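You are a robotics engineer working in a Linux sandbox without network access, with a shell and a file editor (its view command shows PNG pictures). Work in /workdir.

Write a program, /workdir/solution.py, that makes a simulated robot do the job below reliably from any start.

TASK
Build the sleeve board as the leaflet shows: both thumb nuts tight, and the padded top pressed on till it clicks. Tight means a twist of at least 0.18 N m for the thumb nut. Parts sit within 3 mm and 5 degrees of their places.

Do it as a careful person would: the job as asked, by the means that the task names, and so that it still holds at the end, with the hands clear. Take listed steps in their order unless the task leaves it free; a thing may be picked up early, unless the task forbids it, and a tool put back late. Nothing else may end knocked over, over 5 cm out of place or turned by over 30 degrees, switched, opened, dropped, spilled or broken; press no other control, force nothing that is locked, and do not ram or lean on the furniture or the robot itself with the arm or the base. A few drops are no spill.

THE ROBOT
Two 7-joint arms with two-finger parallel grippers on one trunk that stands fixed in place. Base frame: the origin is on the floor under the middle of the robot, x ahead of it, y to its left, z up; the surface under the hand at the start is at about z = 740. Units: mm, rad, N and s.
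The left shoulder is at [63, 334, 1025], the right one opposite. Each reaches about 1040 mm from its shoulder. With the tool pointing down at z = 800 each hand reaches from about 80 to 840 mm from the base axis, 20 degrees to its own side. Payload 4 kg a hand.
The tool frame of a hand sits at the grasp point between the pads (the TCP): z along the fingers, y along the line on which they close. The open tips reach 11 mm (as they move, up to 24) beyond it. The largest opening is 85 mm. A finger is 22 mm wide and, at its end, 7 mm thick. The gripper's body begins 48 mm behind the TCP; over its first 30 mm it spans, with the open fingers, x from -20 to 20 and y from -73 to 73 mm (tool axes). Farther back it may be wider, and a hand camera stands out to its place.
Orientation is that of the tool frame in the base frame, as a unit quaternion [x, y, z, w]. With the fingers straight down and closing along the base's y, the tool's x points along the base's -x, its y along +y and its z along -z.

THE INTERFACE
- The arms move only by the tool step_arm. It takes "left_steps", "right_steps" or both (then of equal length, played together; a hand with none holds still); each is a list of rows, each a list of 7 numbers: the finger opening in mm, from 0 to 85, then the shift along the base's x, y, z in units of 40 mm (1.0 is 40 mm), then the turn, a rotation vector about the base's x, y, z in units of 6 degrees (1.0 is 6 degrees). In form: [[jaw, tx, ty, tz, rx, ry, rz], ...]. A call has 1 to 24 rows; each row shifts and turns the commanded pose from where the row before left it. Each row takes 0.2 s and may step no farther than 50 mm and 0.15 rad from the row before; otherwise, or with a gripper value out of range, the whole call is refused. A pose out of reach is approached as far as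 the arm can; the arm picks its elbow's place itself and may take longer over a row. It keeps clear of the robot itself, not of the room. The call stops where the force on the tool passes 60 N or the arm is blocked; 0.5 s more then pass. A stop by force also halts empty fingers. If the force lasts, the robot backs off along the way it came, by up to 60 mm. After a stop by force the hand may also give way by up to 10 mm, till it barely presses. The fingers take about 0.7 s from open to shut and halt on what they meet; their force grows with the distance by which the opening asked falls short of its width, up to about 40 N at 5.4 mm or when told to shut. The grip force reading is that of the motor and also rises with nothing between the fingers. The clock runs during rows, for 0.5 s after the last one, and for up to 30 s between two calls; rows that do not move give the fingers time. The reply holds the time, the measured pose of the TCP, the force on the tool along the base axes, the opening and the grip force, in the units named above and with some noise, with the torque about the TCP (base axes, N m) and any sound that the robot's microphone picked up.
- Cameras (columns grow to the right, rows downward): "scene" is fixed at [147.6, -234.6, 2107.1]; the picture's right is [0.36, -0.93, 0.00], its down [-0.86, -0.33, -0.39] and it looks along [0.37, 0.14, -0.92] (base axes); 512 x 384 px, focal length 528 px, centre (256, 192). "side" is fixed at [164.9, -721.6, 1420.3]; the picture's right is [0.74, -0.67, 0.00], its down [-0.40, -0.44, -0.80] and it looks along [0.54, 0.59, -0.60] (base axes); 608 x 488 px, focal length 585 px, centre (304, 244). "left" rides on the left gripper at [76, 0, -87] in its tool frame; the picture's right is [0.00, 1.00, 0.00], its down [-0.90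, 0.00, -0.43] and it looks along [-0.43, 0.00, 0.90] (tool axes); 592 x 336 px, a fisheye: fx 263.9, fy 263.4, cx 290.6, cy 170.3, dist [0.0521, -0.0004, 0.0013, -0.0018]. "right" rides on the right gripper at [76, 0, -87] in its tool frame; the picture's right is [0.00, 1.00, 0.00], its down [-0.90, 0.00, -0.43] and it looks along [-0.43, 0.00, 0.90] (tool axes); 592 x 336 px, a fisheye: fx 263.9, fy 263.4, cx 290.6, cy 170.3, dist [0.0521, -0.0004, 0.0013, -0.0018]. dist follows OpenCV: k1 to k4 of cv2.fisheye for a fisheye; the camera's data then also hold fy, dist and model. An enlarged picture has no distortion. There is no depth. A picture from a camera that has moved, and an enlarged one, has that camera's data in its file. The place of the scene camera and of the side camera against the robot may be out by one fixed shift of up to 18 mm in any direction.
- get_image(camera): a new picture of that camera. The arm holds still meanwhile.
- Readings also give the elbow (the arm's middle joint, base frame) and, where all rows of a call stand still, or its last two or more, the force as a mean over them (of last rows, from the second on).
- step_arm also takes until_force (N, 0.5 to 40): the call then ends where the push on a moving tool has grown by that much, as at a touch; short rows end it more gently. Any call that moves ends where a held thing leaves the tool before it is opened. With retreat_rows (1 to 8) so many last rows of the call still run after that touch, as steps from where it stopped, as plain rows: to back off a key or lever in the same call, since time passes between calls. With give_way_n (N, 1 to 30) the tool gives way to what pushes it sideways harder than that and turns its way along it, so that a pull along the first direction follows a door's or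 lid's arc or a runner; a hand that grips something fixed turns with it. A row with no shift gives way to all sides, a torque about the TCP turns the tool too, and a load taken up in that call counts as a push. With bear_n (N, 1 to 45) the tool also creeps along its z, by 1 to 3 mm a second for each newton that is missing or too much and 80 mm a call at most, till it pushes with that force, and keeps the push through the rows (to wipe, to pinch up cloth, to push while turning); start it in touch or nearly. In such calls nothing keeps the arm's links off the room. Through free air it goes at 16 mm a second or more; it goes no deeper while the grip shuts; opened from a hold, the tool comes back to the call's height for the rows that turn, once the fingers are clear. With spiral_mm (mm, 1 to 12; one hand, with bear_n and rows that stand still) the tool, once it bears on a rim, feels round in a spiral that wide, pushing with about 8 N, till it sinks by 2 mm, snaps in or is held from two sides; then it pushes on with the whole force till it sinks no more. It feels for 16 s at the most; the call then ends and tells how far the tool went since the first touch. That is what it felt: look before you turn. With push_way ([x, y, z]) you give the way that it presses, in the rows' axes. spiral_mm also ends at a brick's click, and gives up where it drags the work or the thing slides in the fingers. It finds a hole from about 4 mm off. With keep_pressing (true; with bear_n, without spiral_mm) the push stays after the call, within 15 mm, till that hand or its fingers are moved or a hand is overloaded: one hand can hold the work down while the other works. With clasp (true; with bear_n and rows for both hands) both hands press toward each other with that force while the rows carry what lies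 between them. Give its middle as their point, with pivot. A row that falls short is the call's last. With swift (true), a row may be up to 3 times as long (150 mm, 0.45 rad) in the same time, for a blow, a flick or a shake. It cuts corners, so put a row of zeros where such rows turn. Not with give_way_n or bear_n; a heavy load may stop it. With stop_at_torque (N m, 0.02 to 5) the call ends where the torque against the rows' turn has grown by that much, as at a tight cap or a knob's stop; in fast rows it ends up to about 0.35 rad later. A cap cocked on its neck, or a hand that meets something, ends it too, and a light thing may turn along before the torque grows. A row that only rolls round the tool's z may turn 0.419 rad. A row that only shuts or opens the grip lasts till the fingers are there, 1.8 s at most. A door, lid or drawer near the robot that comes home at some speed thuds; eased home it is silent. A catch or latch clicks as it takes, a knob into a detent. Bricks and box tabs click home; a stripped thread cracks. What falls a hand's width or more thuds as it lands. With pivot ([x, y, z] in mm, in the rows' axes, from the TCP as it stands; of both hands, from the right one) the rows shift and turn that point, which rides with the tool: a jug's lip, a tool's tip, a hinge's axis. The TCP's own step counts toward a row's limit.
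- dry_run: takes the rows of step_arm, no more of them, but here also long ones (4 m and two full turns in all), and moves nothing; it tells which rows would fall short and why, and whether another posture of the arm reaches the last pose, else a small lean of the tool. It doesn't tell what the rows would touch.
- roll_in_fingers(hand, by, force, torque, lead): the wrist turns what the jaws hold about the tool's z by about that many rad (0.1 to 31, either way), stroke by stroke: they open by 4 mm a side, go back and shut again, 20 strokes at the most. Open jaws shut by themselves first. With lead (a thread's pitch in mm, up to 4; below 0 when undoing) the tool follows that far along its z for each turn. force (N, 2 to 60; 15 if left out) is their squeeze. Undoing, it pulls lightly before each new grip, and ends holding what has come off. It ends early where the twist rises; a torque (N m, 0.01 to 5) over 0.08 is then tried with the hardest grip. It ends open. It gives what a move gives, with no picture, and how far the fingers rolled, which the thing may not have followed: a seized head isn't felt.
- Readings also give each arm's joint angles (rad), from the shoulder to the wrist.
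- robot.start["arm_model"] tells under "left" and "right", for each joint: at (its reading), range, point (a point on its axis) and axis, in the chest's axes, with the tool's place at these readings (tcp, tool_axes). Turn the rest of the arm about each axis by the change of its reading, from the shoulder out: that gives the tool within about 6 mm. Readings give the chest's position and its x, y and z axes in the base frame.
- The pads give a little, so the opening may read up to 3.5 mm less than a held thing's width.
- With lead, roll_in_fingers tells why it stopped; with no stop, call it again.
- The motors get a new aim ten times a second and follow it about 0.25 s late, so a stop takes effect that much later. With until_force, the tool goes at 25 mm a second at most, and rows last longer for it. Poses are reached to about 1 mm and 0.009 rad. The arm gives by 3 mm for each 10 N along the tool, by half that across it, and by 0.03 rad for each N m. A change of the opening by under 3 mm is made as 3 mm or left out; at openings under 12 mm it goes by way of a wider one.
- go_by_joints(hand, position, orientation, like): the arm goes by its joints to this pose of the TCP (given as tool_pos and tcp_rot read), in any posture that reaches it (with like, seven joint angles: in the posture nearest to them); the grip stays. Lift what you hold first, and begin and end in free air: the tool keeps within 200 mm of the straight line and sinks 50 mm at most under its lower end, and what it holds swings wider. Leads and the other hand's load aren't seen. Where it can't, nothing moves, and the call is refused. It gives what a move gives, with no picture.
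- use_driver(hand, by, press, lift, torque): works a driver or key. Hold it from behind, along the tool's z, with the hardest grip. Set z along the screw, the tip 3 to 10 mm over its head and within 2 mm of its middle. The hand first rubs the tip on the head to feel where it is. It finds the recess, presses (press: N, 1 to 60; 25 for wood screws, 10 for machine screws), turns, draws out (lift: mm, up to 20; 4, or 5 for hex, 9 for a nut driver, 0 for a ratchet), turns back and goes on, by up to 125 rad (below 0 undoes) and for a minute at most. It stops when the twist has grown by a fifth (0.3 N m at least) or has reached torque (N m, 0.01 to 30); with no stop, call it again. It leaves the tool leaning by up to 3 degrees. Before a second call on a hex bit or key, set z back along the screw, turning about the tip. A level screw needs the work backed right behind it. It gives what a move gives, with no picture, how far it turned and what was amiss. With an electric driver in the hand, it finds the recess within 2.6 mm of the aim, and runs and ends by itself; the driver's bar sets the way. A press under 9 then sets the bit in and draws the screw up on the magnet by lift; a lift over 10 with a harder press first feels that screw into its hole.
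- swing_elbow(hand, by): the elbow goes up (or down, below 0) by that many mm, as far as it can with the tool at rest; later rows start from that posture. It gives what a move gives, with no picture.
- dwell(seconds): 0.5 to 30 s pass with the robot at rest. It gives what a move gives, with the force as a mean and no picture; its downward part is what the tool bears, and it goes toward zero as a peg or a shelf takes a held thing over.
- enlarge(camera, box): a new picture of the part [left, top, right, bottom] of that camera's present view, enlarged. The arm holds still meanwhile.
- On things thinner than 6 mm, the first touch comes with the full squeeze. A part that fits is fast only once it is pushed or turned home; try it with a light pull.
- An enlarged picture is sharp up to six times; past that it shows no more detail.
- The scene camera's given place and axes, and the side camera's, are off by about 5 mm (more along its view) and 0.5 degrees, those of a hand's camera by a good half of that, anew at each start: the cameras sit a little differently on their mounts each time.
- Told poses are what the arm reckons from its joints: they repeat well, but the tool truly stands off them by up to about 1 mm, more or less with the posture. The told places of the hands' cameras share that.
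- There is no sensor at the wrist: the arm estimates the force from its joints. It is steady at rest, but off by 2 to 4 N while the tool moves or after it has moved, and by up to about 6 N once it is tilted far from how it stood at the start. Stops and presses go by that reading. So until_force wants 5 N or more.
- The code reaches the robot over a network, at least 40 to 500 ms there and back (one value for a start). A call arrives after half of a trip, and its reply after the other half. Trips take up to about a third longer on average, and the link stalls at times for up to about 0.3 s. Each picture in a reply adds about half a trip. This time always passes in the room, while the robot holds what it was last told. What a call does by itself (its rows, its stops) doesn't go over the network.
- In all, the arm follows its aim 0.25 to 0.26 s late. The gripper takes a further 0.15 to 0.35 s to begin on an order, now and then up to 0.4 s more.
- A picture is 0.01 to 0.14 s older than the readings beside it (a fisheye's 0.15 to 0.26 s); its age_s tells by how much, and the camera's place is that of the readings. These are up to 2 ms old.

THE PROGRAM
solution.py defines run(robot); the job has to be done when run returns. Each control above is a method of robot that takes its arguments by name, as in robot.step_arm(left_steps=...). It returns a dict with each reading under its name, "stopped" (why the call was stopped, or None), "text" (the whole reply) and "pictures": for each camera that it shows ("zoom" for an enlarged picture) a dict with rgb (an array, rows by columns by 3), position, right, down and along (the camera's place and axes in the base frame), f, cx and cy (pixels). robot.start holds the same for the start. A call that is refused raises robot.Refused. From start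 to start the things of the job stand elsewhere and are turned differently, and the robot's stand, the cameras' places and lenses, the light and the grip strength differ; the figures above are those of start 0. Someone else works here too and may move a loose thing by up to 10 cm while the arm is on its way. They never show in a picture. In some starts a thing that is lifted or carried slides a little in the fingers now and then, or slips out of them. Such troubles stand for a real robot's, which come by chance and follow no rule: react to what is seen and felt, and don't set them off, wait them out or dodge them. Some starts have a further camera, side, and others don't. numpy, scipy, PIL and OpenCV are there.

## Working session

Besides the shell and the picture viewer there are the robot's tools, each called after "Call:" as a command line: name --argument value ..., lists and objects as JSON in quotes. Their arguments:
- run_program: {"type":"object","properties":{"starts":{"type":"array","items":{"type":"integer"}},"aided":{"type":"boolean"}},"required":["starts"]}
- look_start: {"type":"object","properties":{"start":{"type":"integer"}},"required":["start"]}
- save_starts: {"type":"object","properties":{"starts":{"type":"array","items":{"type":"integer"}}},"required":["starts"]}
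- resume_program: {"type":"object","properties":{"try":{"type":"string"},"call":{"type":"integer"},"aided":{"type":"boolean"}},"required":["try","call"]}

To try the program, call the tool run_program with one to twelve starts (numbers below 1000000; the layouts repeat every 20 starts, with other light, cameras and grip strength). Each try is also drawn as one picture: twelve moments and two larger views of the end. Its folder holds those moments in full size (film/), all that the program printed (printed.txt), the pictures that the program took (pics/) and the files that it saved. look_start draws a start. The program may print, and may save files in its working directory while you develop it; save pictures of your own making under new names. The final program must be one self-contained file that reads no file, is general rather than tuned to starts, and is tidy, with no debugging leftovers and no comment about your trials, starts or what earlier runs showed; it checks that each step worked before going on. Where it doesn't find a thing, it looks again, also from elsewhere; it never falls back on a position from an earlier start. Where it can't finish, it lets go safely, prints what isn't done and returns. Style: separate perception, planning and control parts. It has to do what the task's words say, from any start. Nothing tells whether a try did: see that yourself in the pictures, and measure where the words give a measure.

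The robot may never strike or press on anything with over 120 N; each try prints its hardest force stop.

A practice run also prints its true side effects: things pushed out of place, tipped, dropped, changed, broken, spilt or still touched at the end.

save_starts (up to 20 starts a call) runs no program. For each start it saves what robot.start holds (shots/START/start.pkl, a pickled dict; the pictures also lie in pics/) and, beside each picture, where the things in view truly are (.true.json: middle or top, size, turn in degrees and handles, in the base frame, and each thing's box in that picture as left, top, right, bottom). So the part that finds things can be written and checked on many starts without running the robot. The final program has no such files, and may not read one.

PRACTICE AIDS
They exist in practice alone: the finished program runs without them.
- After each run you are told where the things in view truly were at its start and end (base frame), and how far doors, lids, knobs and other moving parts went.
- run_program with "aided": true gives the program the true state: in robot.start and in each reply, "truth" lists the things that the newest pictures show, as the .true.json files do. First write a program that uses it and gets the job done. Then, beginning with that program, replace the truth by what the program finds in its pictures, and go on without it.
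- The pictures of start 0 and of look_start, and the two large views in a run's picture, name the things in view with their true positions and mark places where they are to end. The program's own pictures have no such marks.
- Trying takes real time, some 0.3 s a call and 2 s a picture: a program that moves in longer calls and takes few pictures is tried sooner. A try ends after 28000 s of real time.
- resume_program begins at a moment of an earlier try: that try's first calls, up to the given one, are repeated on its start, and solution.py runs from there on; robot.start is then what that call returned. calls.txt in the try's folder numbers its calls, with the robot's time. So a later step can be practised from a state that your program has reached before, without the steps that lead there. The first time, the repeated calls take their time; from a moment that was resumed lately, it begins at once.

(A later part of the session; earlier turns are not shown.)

```bash
cd /workdir && cat src/a_head.py src/b_fit.py
```

```text
"""Builds the sleeve board: posts, arm, washers, thumb nuts and padded top, in the leaflet's order.

The file has four parts: geometry (frames and the shapes of the parts), perception (finding and
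measuring parts in pictures), planning (reach, grips and free room) and control (the hands and
the steps of the job). Lengths are in mm and angles in rad.
"""
import itertools
from contextlib import suppress
from functools import partial

import cv2
import numpy as np
from scipy.ndimage import gaussian_filter1d
from scipy.optimize import least_squares
from scipy.spatial.transform import Rotation

# ======================================================================================
# Geometry
# ======================================================================================

UP = np.array([0.0, 0.0, 1.0])

TABLE_Z = 740.0
TRAY_Z = TABLE_Z + 6.0
PIN_Z = TABLE_Z + 14.0          # the washers lie on pins
BATTEN_Z = TABLE_Z + 20.0       # the long parts lie on battens
BASE_Z = TABLE_Z + 18.0
POST_Z = BASE_Z + 77.0
ARM_Z = POST_Z + 14.0
WASHER_Z = ARM_Z + 3.0
NUT_Z = WASHER_Z + 13.0
TOP_Z = ARM_Z + 26.0
BOLT_Z = TABLE_Z + 127.0

BOLTS_ON_BASE = (15.0, 130.0)   # along each board, from its middle towards its wide end
BOLT_HOLES = (17.5, 132.5)
PEG_HOLES = (75.0, -117.0)
PEG_LENGTH = 10.0
CLEAR_Z = TOP_Z + 12.0          # what is carried above this height clears all on the table
PITCH = 1.0
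STRIPE_SPACING = 12.0           # on the padded top, on average; the pattern repeats after five


def wrap(angle):
    return (angle + np.pi) % (2 * np.pi) - np.pi


def direction(yaw):
    return np.array([np.cos(yaw), np.sin(yaw), 0.0])


def turn(vector):
    return Rotation.from_rotvec(vector).as_matrix()


def turn_between(first, second):
    """The rotation vector that takes the axes `first` to the axes `second`."""
    return Rotation.from_matrix(second @ first.T).as_rotvec()


class Pose:
    """A rigid frame: its origin `at`, and its `axes` as columns."""

    def __init__(self, at, axes=None):
        self.at = np.array(at, float)
        self.axes = np.eye(3) if axes is None else np.array(axes, float)

    @staticmethod
    def level(at, yaw=0.0):
        return Pose(at, turn(yaw * UP))

    def __matmul__(self, other):
        return Pose(self.point(other.at), self.axes @ other.axes)

    def inverse(self):
        return Pose(-self.axes.T @ self.at, self.axes.T)

    def point(self, local):
        return np.asarray(local, float) @ self.axes.T + self.at

    def local(self, point):
        return (np.asarray(point, float) - self.at) @ self.axes

    def shifted(self, shift):
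        return Pose(self.at + shift, self.axes)

    def at_height(self, z):
        return Pose([self.at[0], self.at[1], z], self.axes)

    def along(self, x, z):
        """The point at x along this frame, set to the height z."""
        return np.r_[self.point([x, 0, 0])[:2], z]

    def moved(self, twist):
        """Shifted by twist[:3] and turned about its origin by twist[3:]."""
        return Pose(self.at + twist[:3], turn(twist[3:]) @ self.axes)

    def spun(self, angle):
        return Pose(self.at, turn(angle * UP) @ self.axes)

    @property
    def yaw(self):
        return np.arctan2(self.axes[1, 0], self.axes[0, 0])

    @property
    def tilt(self):
        return np.arccos(np.clip(self.axes[2, 2], -1, 1))


def pose_through(points, stations, z):
    """The level pose at height z that has these two points at these places along its x."""
    way = (points[1] - points[0]) * np.sign(stations[1] - stations[0])
    yaw = np.arctan2(way[1], way[0])
    return Pose.level(np.mean(points, 0) - np.mean(stations) * direction(yaw), yaw).at_height(z)


def ring(radius, z, count, x=0.0):
    """Points and tangents of a level circle."""
    angle = np.linspace(0, 2 * np.pi, count, endpoint=False)
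    cos, sin = np.cos(angle), np.sin(angle)
    return np.c_[x + radius * cos, radius * sin, np.full(count, z)], np.c_[-sin, cos, 0 * cos]


class Round:
    """A turned part. Its origin is the middle of its top face.

    `rings` are the (radius, z) of edges that are seen all round from above. Of `skirts` only the
    near half is seen, and of `brows` the far one. `walls` are the (radius, z, z) of its cylinders.
    """
    tint, stripes = None, ()

    def __init__(self, name, radius, height, rings, skirts=(), brows=(), walls=()):
        self.name, self.radius, self.height = name, radius, height
        self.rings, self.skirts, self.brows, self.walls = rings, skirts, brows, walls

    def edges(self, eye):
        """Points and tangents of the edges seen from `eye`, and which are the tinted outline."""
        parts = [ring(r, z, int(24 + 2 * r)) for r, z in self.rings]
        for halves, near, count in ((self.skirts, True, 24), (self.brows, False, 54)):
            for r, z in halves:
                points, tangents = ring(r, z, int(count + 2 * r))
                seen = (points[:, :2] @ eye[:2] > r * r) == near
                parts.append((points[seen], tangents[seen]))
        distance, bearing = np.hypot(eye[0], eye[1]), np.arctan2(eye[1], eye[0])
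        for r, upper, lower in self.walls:
            if distance > 1.5 * r:
                z = np.arange(upper, lower, -max(1.0, (upper - lower) / 14))
                for side in (-1, 1):
                    foot = r * direction(bearing + side * np.arccos(r / distance))
                    parts.append((foot + np.outer(z, UP), np.tile(UP, (len(z), 1))))
        points, tangents = (np.vstack(column) for column in zip(*parts))
        return points, tangents, np.zeros(len(points), bool)


class Board:
    """A long part with rounded corners. Its origin is the middle of its top face, x to its wide end.

    `profile` lists the (inset, z) of its side from top to bottom, `holes` their (x, radius) and
    `stripes` the x of light lines across its face. `tint` weighs the log colours so that the
    board stands out from what is round it.
    """

    def __init__(self, name, length, widths, corners, profile, tint, holes=(), stripes=()):
        self.name, self.length, self.widths, self.holes = name, length, widths, holes
        self.stripes = np.array([(x, y, 0.0) for x in stripes for y in (-13.5, -4.5, 4.5, 13.5)])
        self.profile, self.tint = np.array(profile, float), np.array(tint, np.float32)
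        self.height = -self.profile[-1, 1]
        self.outline, self.normals = self._trace(corners)

    def width_at(self, x):
        return np.interp(x, [-self.length / 2, self.length / 2], self.widths)

    def outside(self, pose, points):
        """How far points lie outside the board at this pose, seen from above; below zero inside."""
        x, y = np.moveaxis(pose.local(points)[..., :2], -1, 0)
        return np.maximum(np.abs(x) - self.length / 2, np.abs(y) - self.width_at(x) / 2)

    def _trace(self, corners, spacing=4.0):
        taper = np.arctan((self.widths[1] - self.widths[0]) / 2 / self.length)
        narrow, wide = corners
        x_narrow, x_wide = narrow - self.length / 2, self.length / 2 - wide
        y_narrow, y_wide = self.width_at(x_narrow) / 2 - narrow, self.width_at(x_wide) / 2 - wide
        side = np.pi / 2 + taper
        arcs = [(x_wide, y_wide, wide, 0, side), (x_narrow, y_narrow, narrow, side, np.pi),
                (x_narrow, -y_narrow, narrow, np.pi, 2 * np.pi - side),
                (x_wide, -y_wide, wide, -side, 0)]
        knots = []
        for x, y, r, start, end in arcs + arcs[:1]:
            knots += [(x + r * np.cos(a), y + r * np.sin(a), np.cos(a), np.sin(a))
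                      for a in np.linspace(start, end, 24)]
        knots = np.array(knots[:4 * 24 + 1])
        run = np.r_[0, np.cumsum(np.linalg.norm(np.diff(knots[:, :2], axis=0), axis=1))]
        even = np.column_stack([np.interp(np.arange(0, run[-1], spacing), run, k) for k in knots.T])
        return even[:, :2], even[:, 2:]

    def edges(self, eye):
        """Points and tangents of the edges seen from `eye`, and which are the tinted outline."""
        outward = ((self.outline - eye[:2]) * self.normals).sum(1)
        slope = (outward[:, None] - self.profile[:, 0]) / (eye[2] - self.profile[:, 1])
        inset, z = self.profile[slope.argmax(1)].T
        parts = [(np.c_[self.outline - inset[:, None] * self.normals, z],
                  np.c_[-self.normals[:, 1], self.normals[:, 0], 0 * z])]
        parts += [ring(r, 0.0, 20, x) for x, r in self.holes]
        points, tangents = (np.vstack(column) for column in zip(*parts))
        return points, tangents, np.arange(len(points)) < len(z)


class Cloth:
    """The stripes of a board without its outline. They alone tell how it sits between the fingers."""
    tint = None

    def __init__(self, board):
        self.stripes = board.stripes

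    @staticmethod
    def edges(eye):
        return np.zeros((0, 3)), np.zeros((0, 3)), np.zeros(0, bool)


WOODEN = (1.0, -1.0, 0.0)
BLUE = (-0.8, 0.0, 0.8)

POST = Round("post", 18.0, 75.0, rings=[(17.2, 0), (18, -0.8), (5.6, 0), (3.6, -2)],
             skirts=[(18, -12), (18, -74.2)], walls=[(18, -1, -12), (18, -64, -74)])
WASHER = Round("washer", 12.0, 3.0, rings=[(11.65, 0), (4.1, 0), (3.5, -0.6)], skirts=[(12, -2.6)])
NUT = Round("thumb nut", 13.0, 13.0, rings=[(12, 0), (13, -1), (4.35, 0), (3.35, -1)],
            skirts=[(13, -12)], walls=[(13, -1, -12)])
BOLT = Round("bolt", 3.0, 20.0, rings=[(2, 0)], brows=[(2.97, -1.5)], walls=[(2.97, -2, -10)])
PEG_HOLE = Round("peg hole", 4.3, 0.0, rings=[(4.3, 0)])
BASE = Board("base", 340.0, (110.0, 110.0), (20.0, 20.0), [(1, 0), (0, -1), (0, -18)], WOODEN)
ARM = Board("arm", 365.0, (45.0, 70.0), (20.0, 22.0), [(1, 0), (0, -1), (0, -14)], WOODEN,
            holes=[(x, 3.55) for x in BOLT_HOLES] + [(x, PEG_HOLE.radius) for x in PEG_HOLES])
TOP = Board("padded top", 365.0, (45.0, 70.0), (20.0, 22.0), [(4.1, 0), (1, -4), (0, -8), (0, -26)], BLUE,
            stripes=[STRIPE_SPACING * k + 0.22 * (k % 5) - 140.7 for k in range(-1, 26)])

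LYING_Z = {POST: TRAY_Z + POST.height, WASHER: PIN_Z + WASHER.height, NUT: TRAY_Z + NUT.height,
           ARM: BATTEN_Z + ARM.height, TOP: BATTEN_Z + TOP.height}
SEATED_Z = {POST: POST_Z, ARM: ARM_Z, WASHER: WASHER_Z, NUT: NUT_Z, TOP: TOP_Z}

# ======================================================================================
# Perception
# ======================================================================================

GOOD_FIT = 0.6      # the share of a shape's lines that a picture has to show


class View:
    """A picture with its camera.

    `mount` is how the camera truly sits against its told place, `table_colour` the hue that the
    table has in this camera, and `blockers` are (pose, low, high) boxes that stand in the way.
    """

    def __init__(self, picture, mount=None, table_colour=None, blockers=()):
        self.picture, self.blockers = picture, list(blockers)
        self.told = Pose(picture["position"],
                         np.column_stack([picture[k] for k in ("right", "down", "along")]))
        self.camera = self.told if mount is None else self.told @ mount
        self.rgb = np.asarray(picture["rgb"], np.float32)
        self.log = np.log(self.rgb + 15.0)
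        self.table_colour = table_colour
        self._tensors = {}

    def project(self, points):
        """Pixel coordinates of points; those behind the camera fall far outside the picture."""
        lens, local = self.picture, self.camera.local(points)
        if lens.get("model") == "fisheye":
            off = np.hypot(local[..., 0], local[..., 1]) + 1e-9
            angle = np.arctan2(off, local[..., 2])
            bent = angle * np.polyval(np.r_[lens["dist"][::-1], 1.0], angle ** 2)
            flat = local[..., :2] * (bent / off)[..., None]
            flat[angle > 1.1] = 99.0
        else:
            flat = local[..., :2] / np.maximum(local[..., 2:], 1e-3)
        return flat * (lens["f"], lens.get("fy", lens["f"])) + (lens["cx"] - 0.5, lens["cy"] - 0.5)

    def inside(self, pixels, margin=0.0):
        rows, columns = self.rgb.shape[:2]
        return ((pixels >= margin) & (pixels <= np.array([columns, rows]) - 1 - margin)).all(-1)

    def sees(self, points, margin=0.0):
        """Which points lie in the picture with no blocker before them."""
        seen = self.inside(self.project(points), margin)
        for pose, low, high in self.blockers:
            eye = pose.local(self.camera.at)
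            ray = pose.local(points) - eye + 1e-9
            first, second = (low - eye) / ray, (high - eye) / ray
            enter, leave = np.minimum(first, second).max(-1), np.maximum(first, second).min(-1)
            seen &= ~((enter < leave) & (leave > 0) & (enter < 1))
        return seen

    def scale(self, point):
        """Pixels to a millimetre at this point."""
        return self.picture["f"] / np.linalg.norm(point - self.camera.at)

    def hues(self, points):
        """Redness (red over green), warmth (green over blue) and lightness, against the table's."""
        red, green, blue = np.moveaxis(sample(self.log, self.project(points)), -1, 0)
        hues = np.stack([red - green, green - blue, (red + green + blue) / 3], -1)
        if self.table_colour is None:
            table = level_grid([550, 0, TABLE_Z], (250, 500), 10).reshape(-1, 3)
            self.table_colour = np.zeros(3)
            found = self.hues(table[self.sees(table)])
            self.table_colour = np.median(found[found[:, 0] < np.percentile(found[:, 0], 50)], 0)
        return hues - self.table_colour

    def tensor(self, blur):
        """The colour gradient's tensor (xx, xy, yy) at every pixel."""
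        if blur not in self._tensors:
            self._tensors[blur] = gradient_tensor(self.log, blur)
        return self._tensors[blur]


def sample(image, pixels):
    shape = pixels.shape[:-1]
    flat = np.clip(pixels, -1e4, 1e4).astype(np.float32).reshape(-1, 2)
    count, width = len(flat), 1024
    flat = np.pad(flat, ((0, width - count % width), (0, 0))).reshape(-1, width, 2)
    values = cv2.remap(image, flat, None, cv2.INTER_LINEAR, borderMode=cv2.BORDER_REPLICATE)
    return values.reshape(flat.shape[0] * width, -1)[:count].reshape(shape + image.shape[2:])


def gradient_tensor(image, blur):
    """Scaled so that a sharp step of height h gives about h squared across it."""
    smooth = cv2.GaussianBlur(image, (0, 0), blur)
    gx, gy = (cv2.Sobel(smooth, -1, 1 - k, k, scale=2.5 * np.hypot(blur, 1.0) / 8) for k in (0, 1))
    return np.dstack([(gx * gx).mean(2), (gx * gy).mean(2), (gy * gy).mean(2)])


def image_normals(view, points, tangents):
    along = view.project(points + 0.1 * tangents) - view.project(points)
    return along[:, ::-1] * [-1, 1] / (np.linalg.norm(along, axis=1, keepdims=True) + 1e-12)


def edge_pixels(view, shape, pose):
    """The shape's edges at this pose: points, their pixels and image normals, and outline flags."""
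    points, tangents, outline = shape.edges(pose.local(view.camera.at))
    points = pose.point(points)
    return points, view.project(points), image_normals(view, points, tangents @ pose.axes.T), outline


def summit(before, here, after):
    """Where a peak lies between three samples, counted from the middle one."""
    return np.clip((before - after) / (2 * np.minimum(before + after - 2 * here, -1e-6)), -1, 1)


def nearest_edges(view, shape, pixels, normals, outline, reach):
    """For each edge point: how far along its normal the picture's edge lies, and its contrast."""
    step = 0.5
    offsets = np.arange(-reach - 3, reach + 3 + step, step)
    sideways = np.c_[normals[:, 1], -normals[:, 0]]
    line = pixels[:, None] + offsets[:, None] * normals[:, None]
    colour = np.mean([sample(view.rgb, line + k * sideways[:, None]) for k in (-1.5, 0, 1.5)], 0)
    rise = (colour[:, 4:] - colour[:, :-4])[:, 4:-4]
    level = (colour[:, 12:] + colour[:, :-12]).mean(2) / 2 + 15.0
    slope = np.sqrt((rise ** 2).mean(2))
    contrast = slope / level
    if shape.tint is not None:
        tint = np.log(colour + 15.0) @ shape.tint
        drop = tint[:, :-12] - tint[:, 12:]
        contrast = np.where(outline[:, None], contrast * np.clip(drop / 0.05 - 0.4, 0, 1), contrast)
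    offsets = offsets[6:-6]
    before, here, after = slope[:, :-2], slope[:, 1:-1], slope[:, 2:]
    peak = (here >= before) & (here > after)
    contrast = contrast[:, 1:-1] * peak
    merit = contrast / (contrast + 0.15) * np.exp(-(offsets[1:-1] / reach) ** 2)
    rows, best = np.arange(len(pixels)), merit.argmax(1)
    return offsets[1:-1][best] + step * summit(before, here, after)[rows, best], contrast[rows, best]


def nearest_stripes(view, shape, pose):
    """The stripes' points in sight, where the picture has each of them, and its contrast."""
    step = 0.25
    patch = level_grid([0, 0, 0], (7.5, 4.5), step)[:, ::2] @ pose.axes.T
    points = pose.point(shape.stripes)
    points = points[view.sees(points[:, None, None] + patch[15:-1:15, ::9]).all((1, 2))]
    if not len(points):
        return points, points, np.zeros(0)
    red = sample(view.log, view.project(points[:, None, None] + patch))[..., 0].mean(2)
    ridge = -25 * gaussian_filter1d(red - red.mean(1, keepdims=True), 5, order=2)[:, 11:-11]
    rows, best = np.arange(len(points)), ridge[:, 1:-1].argmax(1) + 1
    before, here, after = (ridge[rows, best + k] for k in (-1, 0, 1))
    shifts = step * (best - ridge.shape[1] // 2 + summit(before, here, after))
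    return points, points + np.outer(shifts, pose.axes[:, 0]), np.maximum(here, 0)


def compare(view, shape, pose, reach):
    """The shape's lines in sight: points, image normals, the picture's offsets and contrasts."""
    points, pixels, normals, outline = edge_pixels(view, shape, pose)
    gaps, contrast = nearest_edges(view, shape, pixels, normals, outline, reach)
    lines = [column[view.sees(points, 4)] for column in (points, normals, gaps, contrast)]
    if len(shape.stripes):
        points, found, contrast = nearest_stripes(view, shape, pose)
        normals = image_normals(view, points, pose.axes[:, 1])
        gaps = ((view.project(found) - view.project(points)) * normals).sum(1)
        lines = [np.concatenate(pair) for pair in zip(lines, (points, normals, gaps, contrast))]
    return lines


def freedom(x=0.0, y=0.0, z=0.0, roll=0.0, pitch=0.0, yaw=0.0, axes=np.eye(3)):
    """Twists along and about these axes, each as large as the doubt about it."""
    twists = np.kron(np.eye(2), axes.T) * np.array([x, y, z, roll, pitch, yaw])[:, None]
    return twists[twists.any(1)]


def displaced(points, centre, twists):
    """The points after each of these small twists about the centre."""
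    return points + twists[:, None, :3] + np.cross(twists[:, None, 3:], points - centre)


def search(view, shape, pose, free, keep):
    """The poses within the twists `free` at which the shape's edges lie best on the picture's."""
    points, _, normals, _ = edge_pixels(view, shape, pose)
    if len(shape.stripes):
        borders = pose.point(shape.stripes + np.outer((-1) ** np.arange(len(shape.stripes)), [1.2, 0, 0]))
        points, normals = np.r_[points, borders], np.r_[normals, image_normals(view, borders, pose.axes[:, 1])]
    points, normals = (column[view.sees(points)] for column in (points, normals))
    if not len(points):
        return [pose]
    spans = np.abs(((view.project(displaced(points, pose.at, free)) - view.project(points)) * normals).sum(2))
    for blur in (1.5, 2.0, 3.0, 4.0, 6.0):
        counts = (np.percentile(spans, 90, axis=1) / (1.2 * blur) + 0.5).astype(int)
        if np.prod(2 * counts + 1.0) * len(points) < 3e6:
            break
    cells = np.indices(2 * counts + 1).reshape(len(counts), -1).T - counts
    twists = cells / np.maximum(counts, 1) @ free
    pixels = view.project(displaced(points, pose.at, twists))
    xx, xy, yy = np.moveaxis(sample(view.tensor(blur), pixels), -1, 0)
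    across = xx * normals[:, 0] ** 2 + 2 * xy * normals.prod(1) + yy * normals[:, 1] ** 2
    contrast = np.maximum(2 * across - xx - yy, 0) ** 0.5
    score = (contrast / (contrast + 0.12) * view.inside(pixels)).mean(1)
    poses = []
    for _ in range(keep):
        best = score.argmax()
        poses += [pose.moved(twists[best])] * bool(score[best] >= 0)
        score[np.abs(cells - cells[best]).max(1) < 5] = -1
    return poses


def refine(view, shape, start, free, reaches=(8, 5, 3, 2, 2)):
    """Fits the shape to the picture's lines. Returns its pose and the share of lines that agree."""
    amounts = np.zeros(len(free))
    for reach in reaches + (None,):
        pose = start.moved(amounts @ free)
        points, normals, gaps, contrast = compare(view, shape, pose, reach or 2)
        if len(points) < 15:
            return pose, 0.0
        if reach is None:
            return pose, float(np.mean((np.abs(gaps) < 1.2) & (contrast > 0.04)))
        nudged = view.project(displaced(points, pose.at, 1e-2 * free))
        slopes = 1e2 * ((nudged - view.project(points)) * normals).sum(2).T
        change = np.zeros(len(free))
        for tolerance in (reach, reach / 2, reach / 4):
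            weights = contrast ** 2 / (contrast ** 2 + 0.08 ** 2)
            weights = weights / (1 + ((gaps - slopes @ change) / tolerance) ** 2) ** 2
            change = np.linalg.solve(slopes.T * weights @ slopes + np.eye(len(free)),
                                     slopes.T * weights @ gaps - amounts)
        amounts = amounts + change


def best_fit(fits):
    return max(fits, key=lambda fit: fit[-1])


def measure(view, shape, guess, free, keep=3):
    """The shape's pose within the twists `free` of the guess, and the fit's quality from 0 to 1."""
    return best_fit(refine(view, shape, start, free) for start in search(view, shape, guess, free, keep))


def measure_upright(view, shape, guess, doubt, z_doubt=0.0):
    """Measures an upright round part whose top lies within `doubt` of `guess`."""
    return measure(view, shape, Pose(guess), freedom(x=doubt, y=doubt, z=z_doubt))


def solve_mount(sightings, heights):
    """How a hand camera sits, from marks of known height seen from several sides.

    A sighting is (told camera pose, mark number, the mark in the camera's frame).
    Returns the mount, the marks' places and the miss of each sighting in mm.
    """
    def mount_of(x):
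        return Pose(x[:3], turn(x[3:6]))

    def misses(x):
        marks = x[6:].reshape(-1, 3)
        found = np.array([(told @ mount_of(x)).local(marks[k]) for told, k, _ in sightings])
        return np.cross(found, rays)

    def residuals(x):
        return np.r_[misses(x).ravel() / 0.2, x[:3] / 6.0, x[3:6] / 0.006, (x[8::3] - heights) / 0.2]

    rays = np.array([seen / np.linalg.norm(seen) for _, _, seen in sightings])
    places = np.zeros((len(heights), 3))
    for told, k, seen in sightings:
        places[k] = told.point(seen)
    x = least_squares(residuals, np.r_[np.zeros(6), places.ravel()], loss="soft_l1", x_scale="jac").x
    return mount_of(x), x[6:].reshape(-1, 3), np.linalg.norm(misses(x), axis=1)
```

```bash
cd /workdir && cat src/c_spot.py src/d_plan.py
```

```text
def level_grid(middle, half, step):
    """Points of a level plane: rows along x and columns along y."""
    x, y = (np.arange(-(h // step), h // step + 1) * step for h in half)
    return np.dstack(np.meshgrid(x, y, [0.0], indexing="ij")) + np.asarray(middle, float)


def is_wood(hues):
    return (np.abs(hues[..., 0] - 0.32) < 0.14) & (np.abs(hues[..., 1] - 0.33) < 0.22)


def is_table(hues):
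    return (np.abs(hues[..., 0]) < 0.09) & (np.abs(hues[..., 1]) < 0.11) & (hues[..., 2] > -0.7)


def is_cloth(hues):
    return (hues[..., 1] + 0.12 * np.minimum(-hues[..., 2], 0.5) < -0.21) & (hues[..., 2] > -0.9)


def peaks(score, count, apart):
    """The places of the highest peaks, at least `apart` cells from each other."""
    score = score.copy()
    for _ in range(count):
        row, column = np.unravel_index(score.argmax(), score.shape)
        yield score[row, column], row, column
        cv2.circle(score, (int(column), int(row)), int(apart), -9.0, -1)


def spot_board(view, shape, z, base=None, step=4.0):
    """Where a board of this shape lies best in a wide picture, with a score of up to 1.

    The wood of the `base`, where that is given, is not taken for the board's.
    """
    points = level_grid([620, 0, z], (520, 800), step)
    hues = cv2.GaussianBlur(view.hues(points).astype(np.float32), (0, 0), 1.0 if shape is TOP else 0.3)
    evidence = np.where(is_cloth(hues) if shape is TOP else is_wood(hues), 1.0, -1.0)
    evidence = (evidence * view.sees(points)).astype(np.float32)
    if base is not None and shape is ARM:
        evidence[BASE.outside(base, points) < 20] = 0.0
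    around = level_grid([0, 0, 0], (200, 200), step)
    best = (-1.0, None)
    for yaw in np.radians(np.arange(0, 180 if shape is BASE else 360, 3)):
        outside = shape.outside(Pose.level([0, 0, 0], yaw), around)
        body, band = outside < 0, (outside > 0) & (outside < 18)
        kernel = (body / body.sum() - band / band.sum()).astype(np.float32) / 2
        score, row, column = next(peaks(cv2.filter2D(evidence, -1, kernel, borderType=0), 1, 1))
        if score > best[0]:
            best = (score, Pose.level(points[row, column], yaw))
    return best[1], float(best[0])


def measure_board(view, shape, guess):
    """Measures a board that lies near `guess`, either way round."""
    free = freedom(x=12, y=10, z=1, yaw=0.06, axes=guess.axes)
    return best_fit(measure(view, shape, guess.spun(spin), free) for spin in (0, np.pi))


def measure_mounted_arm(view, last_seen, wood):
    """Measures the arm on its posts: where it was last seen, or near the rough pose of the `wood`.

    Its outline is faint against the base, so its peg holes count towards the quality.
    """
    def with_holes(pose, quality):
        holes = [measure_upright(view, PEG_HOLE, pose.point([x, 0, 0]), 2.0)[1] for x in PEG_HOLES]
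        return pose, (2 * quality + min(holes)) / 3

    free = freedom(x=30, y=18, z=1, yaw=0.16, axes=wood.axes)
    guesses = [wood.shifted(x * wood.axes[:, 0]).at_height(ARM_Z) for x in (-60, 0, 60)]
    fits = [measure(view, ARM, guess.spun(spin), free, 2) for guess in guesses for spin in (0, np.pi)]
    return best_fit(with_holes(*fit) for fit in fits + [measure_loose_board(view, ARM, last_seen)])


def measure_loose_board(view, shape, guess):
    """Measures a board that shows near `guess`, but may lie higher, lower or aslant."""
    ray = (guess.at - view.camera.at) / (guess.at - view.camera.at)[2]
    free = np.vstack([freedom(x=12, y=10, roll=0.05, pitch=0.15, yaw=0.06, axes=guess.axes), np.r_[25 * ray, 0, 0, 0]])
    level = measure_board(view, shape, guess)
    pose, quality = best_fit(measure(view, shape, guess.spun(spin), free, 6) for spin in (0, np.pi))
    return (pose, quality) if quality > level[1] + 0.05 else level


def spot_round(view, shape, z, middle, half, count, step=1.0):
    """Places at height z where a picture shows the part's face: two circles, one inside the other."""
    points = level_grid([middle[0], middle[1], z], half, step)
    tensor = gradient_tensor(sample(view.log, view.project(points)), 0.8)
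    tensor /= (np.sqrt(tensor[..., 0] + tensor[..., 2]) + 0.15)[..., None] ** 2
    tensor *= view.sees(points)[..., None]
    around = level_grid([0, 0, 0], (shape.radius + 3,) * 2, step)
    radius, twice = np.linalg.norm(around, axis=2), 2 * np.arctan2(around[..., 0], around[..., 1])
    score = 1.0
    for circle in (shape.radius - 0.4, shape.rings[-1][0] + 0.3):
        weight = np.exp(-((radius - circle) / 0.8) ** 2)
        weight /= weight.sum()
        radial = (cv2.filter2D(tensor[..., 0] - tensor[..., 2], -1, weight * np.cos(twice))
                  + cv2.filter2D(2 * tensor[..., 1], -1, weight * np.sin(twice)))
        score = score * np.sqrt(np.maximum(radial, 0))
    return [(float(s), points[row, column]) for s, row, column in peaks(score, count, shape.radius / step)]


def looks_brass(view, top):
    """Whether the part with this top is yellow. Its face may glare white, so its rim and side count too."""
    rim = ring(12.5, -0.5, 48)[0]
    rim = rim[np.argsort(rim @ (view.camera.at - top))[-16:]]
    face, rim, side = (np.median(view.hues(top + points)[:, 1]) for points in (ring(8.5, 0, 24)[0], rim, rim - 7 * UP))
    return face > 0.12 or max(rim, side) > 0.45


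def identify(view, guess, doubt, z_doubt):
    """Which round part lies with its top near `guess`: its shape, pose and the fit's quality."""
    fits = []
    for shape in (POST, WASHER, NUT):
        z = LYING_Z[shape]
        if abs(z - guess[2]) < 20:
            ray = guess - view.camera.at
            pose, quality = measure_upright(view, shape, guess + ray * (z - guess[2]) / ray[2], doubt, z_doubt)
            miscoloured = shape is not POST and looks_brass(view, pose.at) != (shape is NUT)
            fits.append((shape, pose, quality - 0.2 * miscoloured))
    return max(fits, key=lambda fit: fit[2])


def spot_small_parts(view, middle, half):
    """The (shape, top) of the posts, washers and nuts that a picture shows in this area."""
    found = []
    for shape in (POST, WASHER, NUT):
        for score, guess in spot_round(view, shape, LYING_Z[shape], middle, half, 5):
            if score > 0.2 and all(np.linalg.norm(guess - top) > 15 for _, top in found):
                kind, pose, quality = identify(view, guess, 3.0, 1.0)
                if quality > 0.6:
                    found.append((kind, pose.at))
    return found


def measure_held(view, shape, hand, held, slide):
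    """Measures a part between the fingers, where it may have slid or swivelled from `held`."""
    long = isinstance(shape, Board)
    lines = Cloth(shape) if shape is TOP else shape
    free = freedom(x=slide, y=0.5, z=8, roll=0.01, pitch=0.08 if long else 0.3, yaw=0.01 * long, axes=hand.axes)
    fits = [refine(view, lines, hand @ held, free)]
    if long or fits[0][1] < 0.8:
        fits.append(measure(view, lines, hand @ held.shifted(-5 * UP), free, keep=6))
    if shape is TOP:
        found = hand.inverse() @ best_fit(fits)[0]
        nearest = round((held.at[0] - found.at[0]) / STRIPE_SPACING)
        fits = [refine(view, lines, hand @ found @ Pose([(nearest + k) * STRIPE_SPACING, 0, 0]), free)
                for k in range(-2, 3)]
    pose, quality = best_fit(fits)
    return hand.inverse() @ pose, quality


def free_room(view, base):
    """How far each point of the table is from anything but the base. Returns it as a function."""
    seen, _ = measure_board(view, BASE, spot_board(view, BASE, BASE_Z)[0])
    step, half = 4.0, np.array([520.0, 800.0])
    points = level_grid([620, 0, TABLE_Z], half, step)
    shown = points + (seen.at - base.at)
    hues = cv2.GaussianBlur(view.hues(shown).astype(np.float32), (0, 0), 0.8)
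    taken = ~(is_table(hues) & view.sees(shown)) & (BASE.outside(base, points) > 12)
    taken = cv2.morphologyEx(taken.astype(np.uint8), cv2.MORPH_OPEN, np.ones((5, 5), np.uint8))
    room = cv2.distanceTransform(1 - taken, cv2.DIST_L2, 5) * step
    return lambda places: sample(room, ((places - points[0, 0]) / step)[..., 1::-1])

# ======================================================================================
# Planning
# ======================================================================================

# A hand's pose is that of its grasp point, with z up the hand and y along the closing line.
# The hand's camera then sits on the side of -x and looks down towards +x.
TOOL_IN_HAND = np.diag([-1.0, 1.0, -1.0])
WRIST_HEIGHT = 309.5
REACH = 728.0
STIFFNESS = 2.5                                                     # N for each mm of push, at the most
DRAG_RADIUS = 130.0                                                 # of the base's friction on the table
REST_PLACE = np.array([350.0, 560.0, 1000.0])                       # of the left hand; the right mirrors it
WAIT_PLACE = np.array([540.0, 430.0, 960.0])                        # the same, with something in the fingers
REST_JOINTS = np.array([-0.67, 0.2, 0.0, 1.85, 0.0, 1.1, 0.0])      # elbow up, no joint near its end


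def fingertip_depth(opening):
    """How far the fingertips reach below the grasp point."""
    return np.interp(opening, [0, 24, 36, 60, 80, 85], [24.2, 23.9, 23.0, 19.1, 12.8, 11.0])


def gripper_boxes(opening):
    """The (low, high) corners of boxes that hold the gripper, in the hand's frame."""
    pad = opening / 2
    side = [([-12, pad - 0.3, -fingertip_depth(opening) - 0.5], [12, pad + 9, 18]),
            ([-16, pad + 3, 8], [16, 75, 48]), ([-21, 0.5 * pad, 26], [21, 75, 48])]
    boxes = [(np.array(low, float), np.array(high, float)) for low, high in side]
    boxes += [(low * [1, -1, 1], high * [1, -1, 1]) for low, high in boxes]
    return boxes + [(np.array([-22.0, -75, 52]), np.array([22.0, 75, 130]))]


def hand_pose(at, yaw, lean=0.0):
    """A positive lean tips the wrist towards the hand's x."""
    return Pose(at, turn(yaw * UP) @ turn([0, lean, 0]))


def hand_yaw(pose):
    return np.arctan2(-pose.axes[0, 1], pose.axes[1, 1])


def squared(held):
    """A part's pose in the hand after the shutting pads have centred it and lined it up."""
    return Pose(held.at * [1, 0, 1], turn([0, np.arctan2(held.axes[0, 2], held.axes[2, 2]), 0]))


class Reach:
    """What one arm can reach, and which way its hand is best turned."""

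    def __init__(self, shoulder):
        self.shoulder = np.array(shoulder, float)

    def heading(self, point):
        return np.arctan2(point[1] - self.shoulder[1], point[0] - self.shoulder[0])

    def easy_yaw(self, point):
        """The yaw that leaves the last joint in the middle of its range."""
        return self.heading(point) - np.pi

    def excess(self, pose):
        """By how much the pose lies out of reach; below zero within it."""
        return np.linalg.norm(pose.point(WRIST_HEIGHT * UP) - self.shoulder) - REACH

    def nearest(self, pose):
        """The pose, drawn level towards the shoulder till it is in reach."""
        offset = pose.point(WRIST_HEIGHT * UP) - self.shoulder
        over = np.hypot(*offset[:2]) - np.sqrt(max(REACH ** 2 - offset[2] ** 2, 0))
        return pose.shifted(-max(over, 0) * direction(self.heading(self.shoulder + offset)))

    def ceiling(self, pose):
        """The greatest height to which the pose can rise straight up."""
        offset = pose.point(WRIST_HEIGHT * UP) - self.shoulder
        return pose.at[2] - offset[2] + np.sqrt(max(REACH ** 2 - offset[:2] @ offset[:2], 0))

    def way_up(self, pose, z):
        """Poses that lead from this one to the height z, straight up for as long as the arm can."""
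        straight = pose.at_height(max(min(z, self.ceiling(pose)), pose.at[2]))
        return [straight, self.nearest(straight.at_height(z))] if straight.at[2] < z else [straight]

    def survey_pose(self, point, z=1050.0, ahead=40.0):
        """A pose from which the hand's camera has the table round this point in view."""
        yaw = self.easy_yaw(point) + np.copysign(np.pi / 2, self.shoulder[1])
        return self.nearest(hand_pose(np.r_[point[:2], z] - ahead * direction(yaw), yaw))

    def grip(self, centre, yaw, tips_z, width):
        """The hand's pose round `centre`, with the least lean that leaves it room to lift."""
        sense = np.sign(np.cos(yaw - self.easy_yaw(centre)))
        for lean in sense * np.radians(np.arange(0, 22, 1.0)):
            axis = hand_pose(centre, yaw, lean).axes[:, 2]
            z = tips_z + fingertip_depth(width) * np.cos(lean) + 11 * abs(np.sin(lean))
            pose = hand_pose(centre + axis * (z - centre[2]) / axis[2], yaw, lean)
            if self.ceiling(pose) > z + 45:
                return pose
        return None

    def carrying_yaw(self, top, held):
        """A yaw at which the hand can hold a round part upright with its top at this point."""
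        yaws = self.easy_yaw(top) + np.radians([0, 90, -90, 150, -150])
        return min(yaws, key=lambda yaw: max(self.excess(Pose.level(top, yaw) @ held.inverse()), 0))


def is_workable(base, left, right, margin=0.0):
    """Whether the left hand reaches both bolts and the right one can lay boards on this base."""
    over_bolts = [Pose(base.along(x, CLEAR_Z + 62)) for x in BOLTS_ON_BASE]
    over_middle = Pose(base.along(BOLTS_ON_BASE[0], CLEAR_Z + 32))
    return (max(left.excess(pose) for pose in over_bolts) < -2 - margin
            and right.excess(over_middle) < -25 - margin
            and abs(wrap(base.yaw - right.heading(base.at))) > 0.33 + 0.008 * margin)


def trail(base, bolt_x, shift, twist, steps=8):
    """The poses of the base as it is drawn by one bolt and trails behind that like a cart.

    The fingers' friction on the bolt adds `twist`, in rad for each mm.
    """
    lever = bolt_x + DRAG_RADIUS ** 2 / bolt_x
    poses = [base]
    for _ in range(steps):
        yaw = poses[-1].yaw + (poses[-1].axes[:, 1] @ shift / lever + twist * np.linalg.norm(shift)) / steps
        poses.append(Pose.level(poses[-1].along(bolt_x, BASE_Z) + shift / steps - bolt_x * direction(yaw), yaw))
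    return poses[1:]


def plan_base_move(base, room, left, right):
    """The shortest pull that makes the base workable and touches nothing: a bolt and the base's poses."""
    outline = np.c_[BASE.outline[::2], np.zeros(len(BASE.outline[::2]))]
    needed = np.minimum(room(base.point(outline)) - 3, 20)
    shifts = level_grid([-80, 0, 0], (160, 160), 10.0).reshape(-1, 3)
    for shift, k, twist in itertools.product(sorted(shifts, key=np.linalg.norm), (0, 1), (0, -0.002, 0.002)):
        poses = trail(base, BOLTS_ON_BASE[k], shift, twist)
        if is_workable(poses[-1], left, right, margin=10.0) and all(
                (room(pose.point(outline)) >= needed).all() for pose in poses):
            return k, poses
    return None


def seat_on(base, shape):
    """Where the arm or the padded top belongs on this base."""
    return base.shifted((BOLTS_ON_BASE[0] - BOLT_HOLES[0]) * base.axes[:, 0]).at_height(SEATED_Z[shape])


def base_under(board):
    return Pose.level(board.along(BOLT_HOLES[0] - BOLTS_ON_BASE[0], BASE_Z), board.yaw)


def base_with_bolt_at(base, k, point):
    """The base with its bolt k brought to this point and the other one moved as little as can be."""
    bolts = [base.along(x, BASE_Z) for x in BOLTS_ON_BASE]
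    bolts[k] = np.r_[point[:2], BASE_Z]
    turned = pose_through(bolts, BOLTS_ON_BASE, BASE_Z)
    return turned.shifted(bolts[k] - turned.along(BOLTS_ON_BASE[k], BASE_Z))


def entry_height(shape):
    """The height of a part's top face as it begins to go on."""
    return TOP_Z + PEG_LENGTH if shape is TOP else BOLT_Z + shape.height


def resting_height(shape):
    """The height to which a part's top face sinks by its own weight."""
    return SEATED_Z[shape] + {NUT: 6.0, TOP: 2.5}.get(shape, 0.0)


def lies_over(part, seat):
    return np.linalg.norm((part.at - seat.at)[:2]) < 7.0 and abs(wrap(part.yaw - seat.yaw)) < 0.06


def has_entered(shape, part):
    """Whether a part is far enough on, at both of its ends, to find its seat when let go."""
    stations, depth = {POST: ((-8, 8), 30.0), WASHER: ((-5, 5), 2.0), NUT: ((-5, 5), 4.0),
                       ARM: (BOLT_HOLES, 5.0), TOP: (PEG_HOLES, 5.0)}[shape]
    return part.point(np.outer(stations, [1, 0, 0]))[:, 2].max() < entry_height(shape) - depth
```

```bash
cd /workdir && cat src/e_hand.py
```

```text
# ======================================================================================
# Control
# ======================================================================================

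SNUG_TWIST = 0.08       # N m; a nut that takes this has reached its washer
FULL_TWIST = 0.45       # as the wrist reads it; the nut keeps a good deal less
PROOF_TWIST = 0.3


class Trouble(Exception):
    """A step went wrong in a way that another attempt may mend."""


class Hand:
    """One arm with its gripper and camera."""

    def __init__(self, robot, side):
        self.robot, self.side = robot, side
        self.reading = robot.start
        self.reach = Reach(self._shoulder())
        self.aim = self.pose
        self.jaw = min(self.width, 85.0)
        self.parked = False
        self.load, self.held = None, None       # the shape in the fingers, and its pose in the hand
        self.source = None                      # the hand's pose where it took the load
        self.sounds = ""
        first = robot.start["pictures"][side]
        self.lens = {key: value for key, value in first.items() if key != "rgb"}
        self.picture_size = first["rgb"].shape[1::-1]
        self.camera_in_hand = self.pose.inverse() @ View(first).told
        self.mount = None
        self.table_colour = None

    def _shoulder(self):
        start = self.robot.start
        joints = np.array(start["arm_model"][self.side]["point"], float)
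        chest = Pose(start["chest position"], np.transpose(start["chest axes"]))
        return chest.point([joints[0, 0], joints[0, 1], joints[1, 2]])

    # ----- readings

    @property
    def pose(self):
        axes = Rotation.from_quat(self.reading[self.side + "_tcp_rot"]).as_matrix()
        return Pose(self.reading[self.side + "_tool_pos"], axes @ TOOL_IN_HAND)

    @property
    def width(self):
        return self.reading[self.side + "_width"]

    @property
    def push(self):
        """The force with which the hand bears down."""
        return self.reading[self.side + "_ft_force"][2]

    @property
    def part(self):
        """The pose of what the hand holds."""
        return self.pose @ self.held

    @property
    def clear_z(self):
        """The height at which the hand and its load pass over everything."""
        below = 0.0 if self.load is None else self.load.height + PEG_LENGTH * (self.load is TOP) - self.held.at[2]
        return CLEAR_Z + max(below, fingertip_depth(0))

    def _wound_yaw(self):
        """The hand's yaw, counted so that it tells how far the last joint is wound."""
        model = self.robot.start["arm_model"][self.side]
        sense = -np.sign(np.dot(model["axis"][6], model["tool_axes"][2]))
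        rough = self.reach.easy_yaw(self.pose.at) + sense * self.reading[self.side + "_joint angles"][6]
        return rough + wrap(hand_yaw(self.aim) - rough)

    # ----- motion

    def _rows(self, goals, speed):
        """Rows from the aim through the goals, turning the way that the wrist allows."""
        rows, wound = [], self._wound_yaw()
        for goal in goals:
            easy, start = self.reach.easy_yaw(goal.at), self.aim
            spin = easy + wrap(hand_yaw(goal) - easy) - wound
            if abs(wrap(spin)) < 0.2:
                spin = wrap(spin)
            wound += spin
            rest = turn_between(start.axes, turn(-spin * UP) @ goal.axes)
            count = max(np.linalg.norm(goal.at - start.at) / speed, (abs(spin) + np.linalg.norm(rest)) / 0.14)
            count = max(int(np.ceil(count)), 1)
            shares = np.ones(count) if count < 3 else np.r_[0.5, np.ones(count - 1), 0.5]
            for share in np.cumsum(shares) / count:
                aim = Pose(start.at + share * (goal.at - start.at),
                           turn(share * spin * UP) @ turn(share * rest) @ start.axes)
                rows.append(self._row(aim.at - self.aim.at, turn_between(self.aim.axes, aim.axes)))
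                self.aim = aim
        return rows

    def _row(self, shift=np.zeros(3), rotation=np.zeros(3)):
        return [float(v) for v in (self.jaw, *(shift / 40.0), *(np.degrees(rotation) / 6.0))]

    def _take(self, reply):
        """Notes a reply, and raises Trouble if the load has left the fingers."""
        self.reading, self.parked = reply, False
        self.sounds += str(reply.get("heard", ""))
        if reply["stopped"]:
            self.aim = self.pose
        if self.load is not None and (self.width < 18 or "left the tool" in str(reply["stopped"])):
            lost, self.load = self.load, None
            raise Trouble(f"the {lost.name} slipped out of the fingers")
        return reply["stopped"]

    def play(self, rows, **options):
        """Runs the rows. Returns why they were stopped, or None."""
        for first in range(0, len(rows), 24):
            reply = self.robot.step_arm(**{self.side + "_steps": rows[first:first + 24]}, **options)
            if reply["stopped"]:
                break
        return self._take(reply)

    def move(self, *goals, speed=35.0, settle=False):
        """Goes through the goals in free air; `speed` is in mm a row."""
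        for way in (goals, goals[-1:]):
            stopped = self.play(self._rows(way, speed) + [self._row()] * (2 if settle else 0))
            if stopped:
                raise Trouble(f"the {self.side} hand was stopped: {stopped}")
            if np.linalg.norm(self.pose.at - self.aim.at) < 4.0:
                return
            self.aim = self.pose
        raise Trouble(f"the {self.side} hand fell short")

    def rise(self, z):
        if self.aim.at[2] < z - 2.0:
            self.move(*self.reach.way_up(self.aim, z), speed=25.0)

    def travel(self, goal, jaw=None):
        """Goes to a goal that lies in free air, over everything on the way, and comes to rest."""
        self.rise(self.clear_z)
        if jaw is not None:
            self.jaw = jaw
        above = self.reach.way_up(goal, self.clear_z)[::-1] if goal.at[2] < self.clear_z else []
        self.move(*above, goal, settle=True)

    def hover(self, point, jaw, spin=0.0):
        """Goes over a point, as near as it can."""
        yaw = self.reach.easy_yaw(point) + spin
        self.travel(self.reach.nearest(hand_pose(np.r_[point[:2], self.clear_z], yaw)), jaw)

    def park(self):
        """Goes out of the way, and unwinds the arm there if it is in an awkward posture."""
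        if self.parked:
            return
        at = (WAIT_PLACE if self.load else REST_PLACE) * [1, np.sign(self.reach.shoulder[1]), 1]
        rest = hand_pose(at, self.reach.easy_yaw(at))
        self.rise(self.clear_z)
        self.play(self._rows([rest], 40.0))
        joints = np.array(self.reading[self.side + "_joint angles"])
        if not self.load and (np.abs(joints - REST_JOINTS) > [1.0, 0.25, 1.0, 0.3, 0.4, 0.3, 0.6]).any():
            quaternion = Rotation.from_matrix(rest.axes @ TOOL_IN_HAND).as_quat()
            with suppress(self.robot.Refused):
                self._take(self.robot.go_by_joints(hand=self.side, position=at.tolist(),
                                                   orientation=quaternion.tolist(), like=REST_JOINTS.tolist()))
        self.aim = self.pose
        if np.linalg.norm(self.pose.at - at) > 60.0:
            raise Trouble(f"the {self.side} hand does not get out of the way")
        self.parked = True

    def close_in(self, goal):
        """Comes down on the goal in stages, each of which mends the error that the last one left."""
        self.move(goal.shifted(7.0 * UP), settle=True)
        for height in (3.0, 0.0):
            self.aim = self.pose
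            self.move(goal.shifted(height * UP), settle=True)

    def feel(self, *goals, force=7.0, speed=5.0):
        """Goes through the goals till something pushes back with `force`. Tells whether it did."""
        return bool(self.play(self._rows(goals, speed), until_force=force))

    def wiggle(self):
        """Circles a little under a light push, so that a load that has caught on a rim slips in."""
        shares = np.linspace(0, 1, 18)[1:]
        self.feel(*(self.aim.shifted(2.0 * (share < 1) * direction(4 * np.pi * share) - 4.0 * share ** 0.5 * UP)
                    for share in shares), force=14.0)
        self.aim = self.pose

    def descend(self, goal, slack=3.0):
        """Lowers the hand to the goal, or till it touches something within `slack` above that."""
        self.aim = self.pose
        way = self.reach.way_up(goal, self.aim.at[2])[::-1]
        self.move(way[0])
        if self.feel(*way[1:], goal) and self.pose.at[2] > goal.at[2] + slack:
            raise Trouble(f"the {self.side} hand met something on its way down")

    def bear_down(self, force):
        """Builds up this push on what the hand touches, and eases off. Returns the height reached."""
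        start = self.aim
        for _ in range(8):
            if self.push > force - 2.5 or self.pose.at[2] < start.at[2] - 35.0:
                break
            if self.play(self._rows([self.aim.shifted((self.push - force) / STIFFNESS * UP)], 3.0)):
                break
        lowest = self.pose.at[2]
        self.move(start.shifted(3.0 * UP), speed=10.0)
        return lowest

    def roll(self, angle, squeeze, torque):
        """Screws what lies between the fingers in or out. Tells whether the torque was reached."""
        stopped = self._take(self.robot.roll_in_fingers(
            hand=self.side, by=angle, force=squeeze, torque=torque, lead=float(np.copysign(PITCH, angle))))
        self.aim, self.jaw = self.pose, self.width
        if self.width < 10:
            raise Trouble("nothing lies between the fingers")
        return "twist" in str(stopped)

    # ----- the gripper

    def set_jaw(self, opening):
        self.jaw = opening
        self.play([self._row()])

    def grip(self, shape, pose, width):
        """Shuts the fingers on the part at this pose, and checks by their width that they have it."""
        opening = self.jaw
        self.set_jaw(0.0)
        if not width - 4.0 < self.width < width + 2.5:
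            self.set_jaw(opening)
            raise Trouble(f"the fingers did not shut on the {shape.name}")
        self.load, self.held, self.source = shape, squared(self.pose.inverse() @ pose), self.pose

    def release(self):
        self.load = None
        self.set_jaw(min(self.width + 15.0, 85.0))

    def put_back(self):
        """Sets the load down where it came from."""
        if self.load is not None:
            self.travel(self.reach.way_up(self.source, self.clear_z)[-1])
            self.descend(self.source.shifted(-3.0 * UP), slack=np.inf)
            self.release()

    # ----- pictures

    def _view(self, picture):
        blockers = [(self.pose, *box) for box in gripper_boxes(self.width)]
        return View(picture, self.mount, self.table_colour, blockers)

    def overview(self):
        view = self._view(self.robot.get_image(camera=self.side)["pictures"][self.side])
        view.hues(view.camera.point(UP))
        self.table_colour = view.table_colour
        return view

    def close_up(self, points, margin):
        """An enlarged picture that holds these points, with `margin` mm round them."""
        camera = self.pose @ self.camera_in_hand
        whole = View(dict(self.lens, rgb=np.zeros((1, 1, 3)), position=camera.at, right=camera.axes[:, 0],
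                          down=camera.axes[:, 1], along=camera.axes[:, 2]), self.mount)
        points = np.atleast_2d(points)
        pixels = np.clip(whole.project(points), 0, self.picture_size)
        pad = margin * np.array([[whole.scale(point)] for point in points])
        low, high = (pixels - pad).min(0), (pixels + pad).max(0)
        middle, half = (low + high) / 2, np.maximum((high - low) / 2, 45)
        box = np.clip([middle - half, middle + half], 0, self.picture_size).ravel()
        reply = self.robot.enlarge(camera=self.side, box=[int(v) for v in box])
        return self._view(reply["pictures"]["zoom"])

    def calibrate(self, marks, z):
        """Finds how the camera sits by looking at the (shape, top) marks from five places."""
        tops = np.array([top for _, top in marks])
        middle, quarter = tops.mean(0), np.copysign(np.pi / 2, self.reach.shoulder[1])
        sightings = []
        for spin, aside, rise in ((quarter, 0, 40), (0, 100, 110), (0, -100, 60), (0, 0, 0), (-quarter, 0, 0)):
            pose = hand_pose(np.r_[middle[:2], z + rise], self.reach.easy_yaw(middle) + spin)
            self.travel(self.reach.nearest(pose.shifted(aside * pose.axes[:, 1])), jaw=85.0)
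            view = self.close_up(tops, 28.0)
            for number, (shape, top) in enumerate(marks):
                found, quality = measure_upright(view, shape, top, 13.0, 3.0)
                if quality > GOOD_FIT:
                    sightings.append((view.told, number, view.camera.local(found.at)))
        counts = np.bincount([number for _, number, _ in sightings], minlength=len(marks))
        if np.sum(counts >= 4) < 2:
            raise Trouble(f"the {self.side} camera lost sight of its marks")
        mount, places, misses = solve_mount(sightings, tops[:, 2])
        if np.median(misses) > 0.6:
            raise Trouble(f"the {self.side} camera's views of its marks disagree")
        self.mount = mount
        return [(shape, place) for (shape, _), place, count in zip(marks, places, counts) if count]
```

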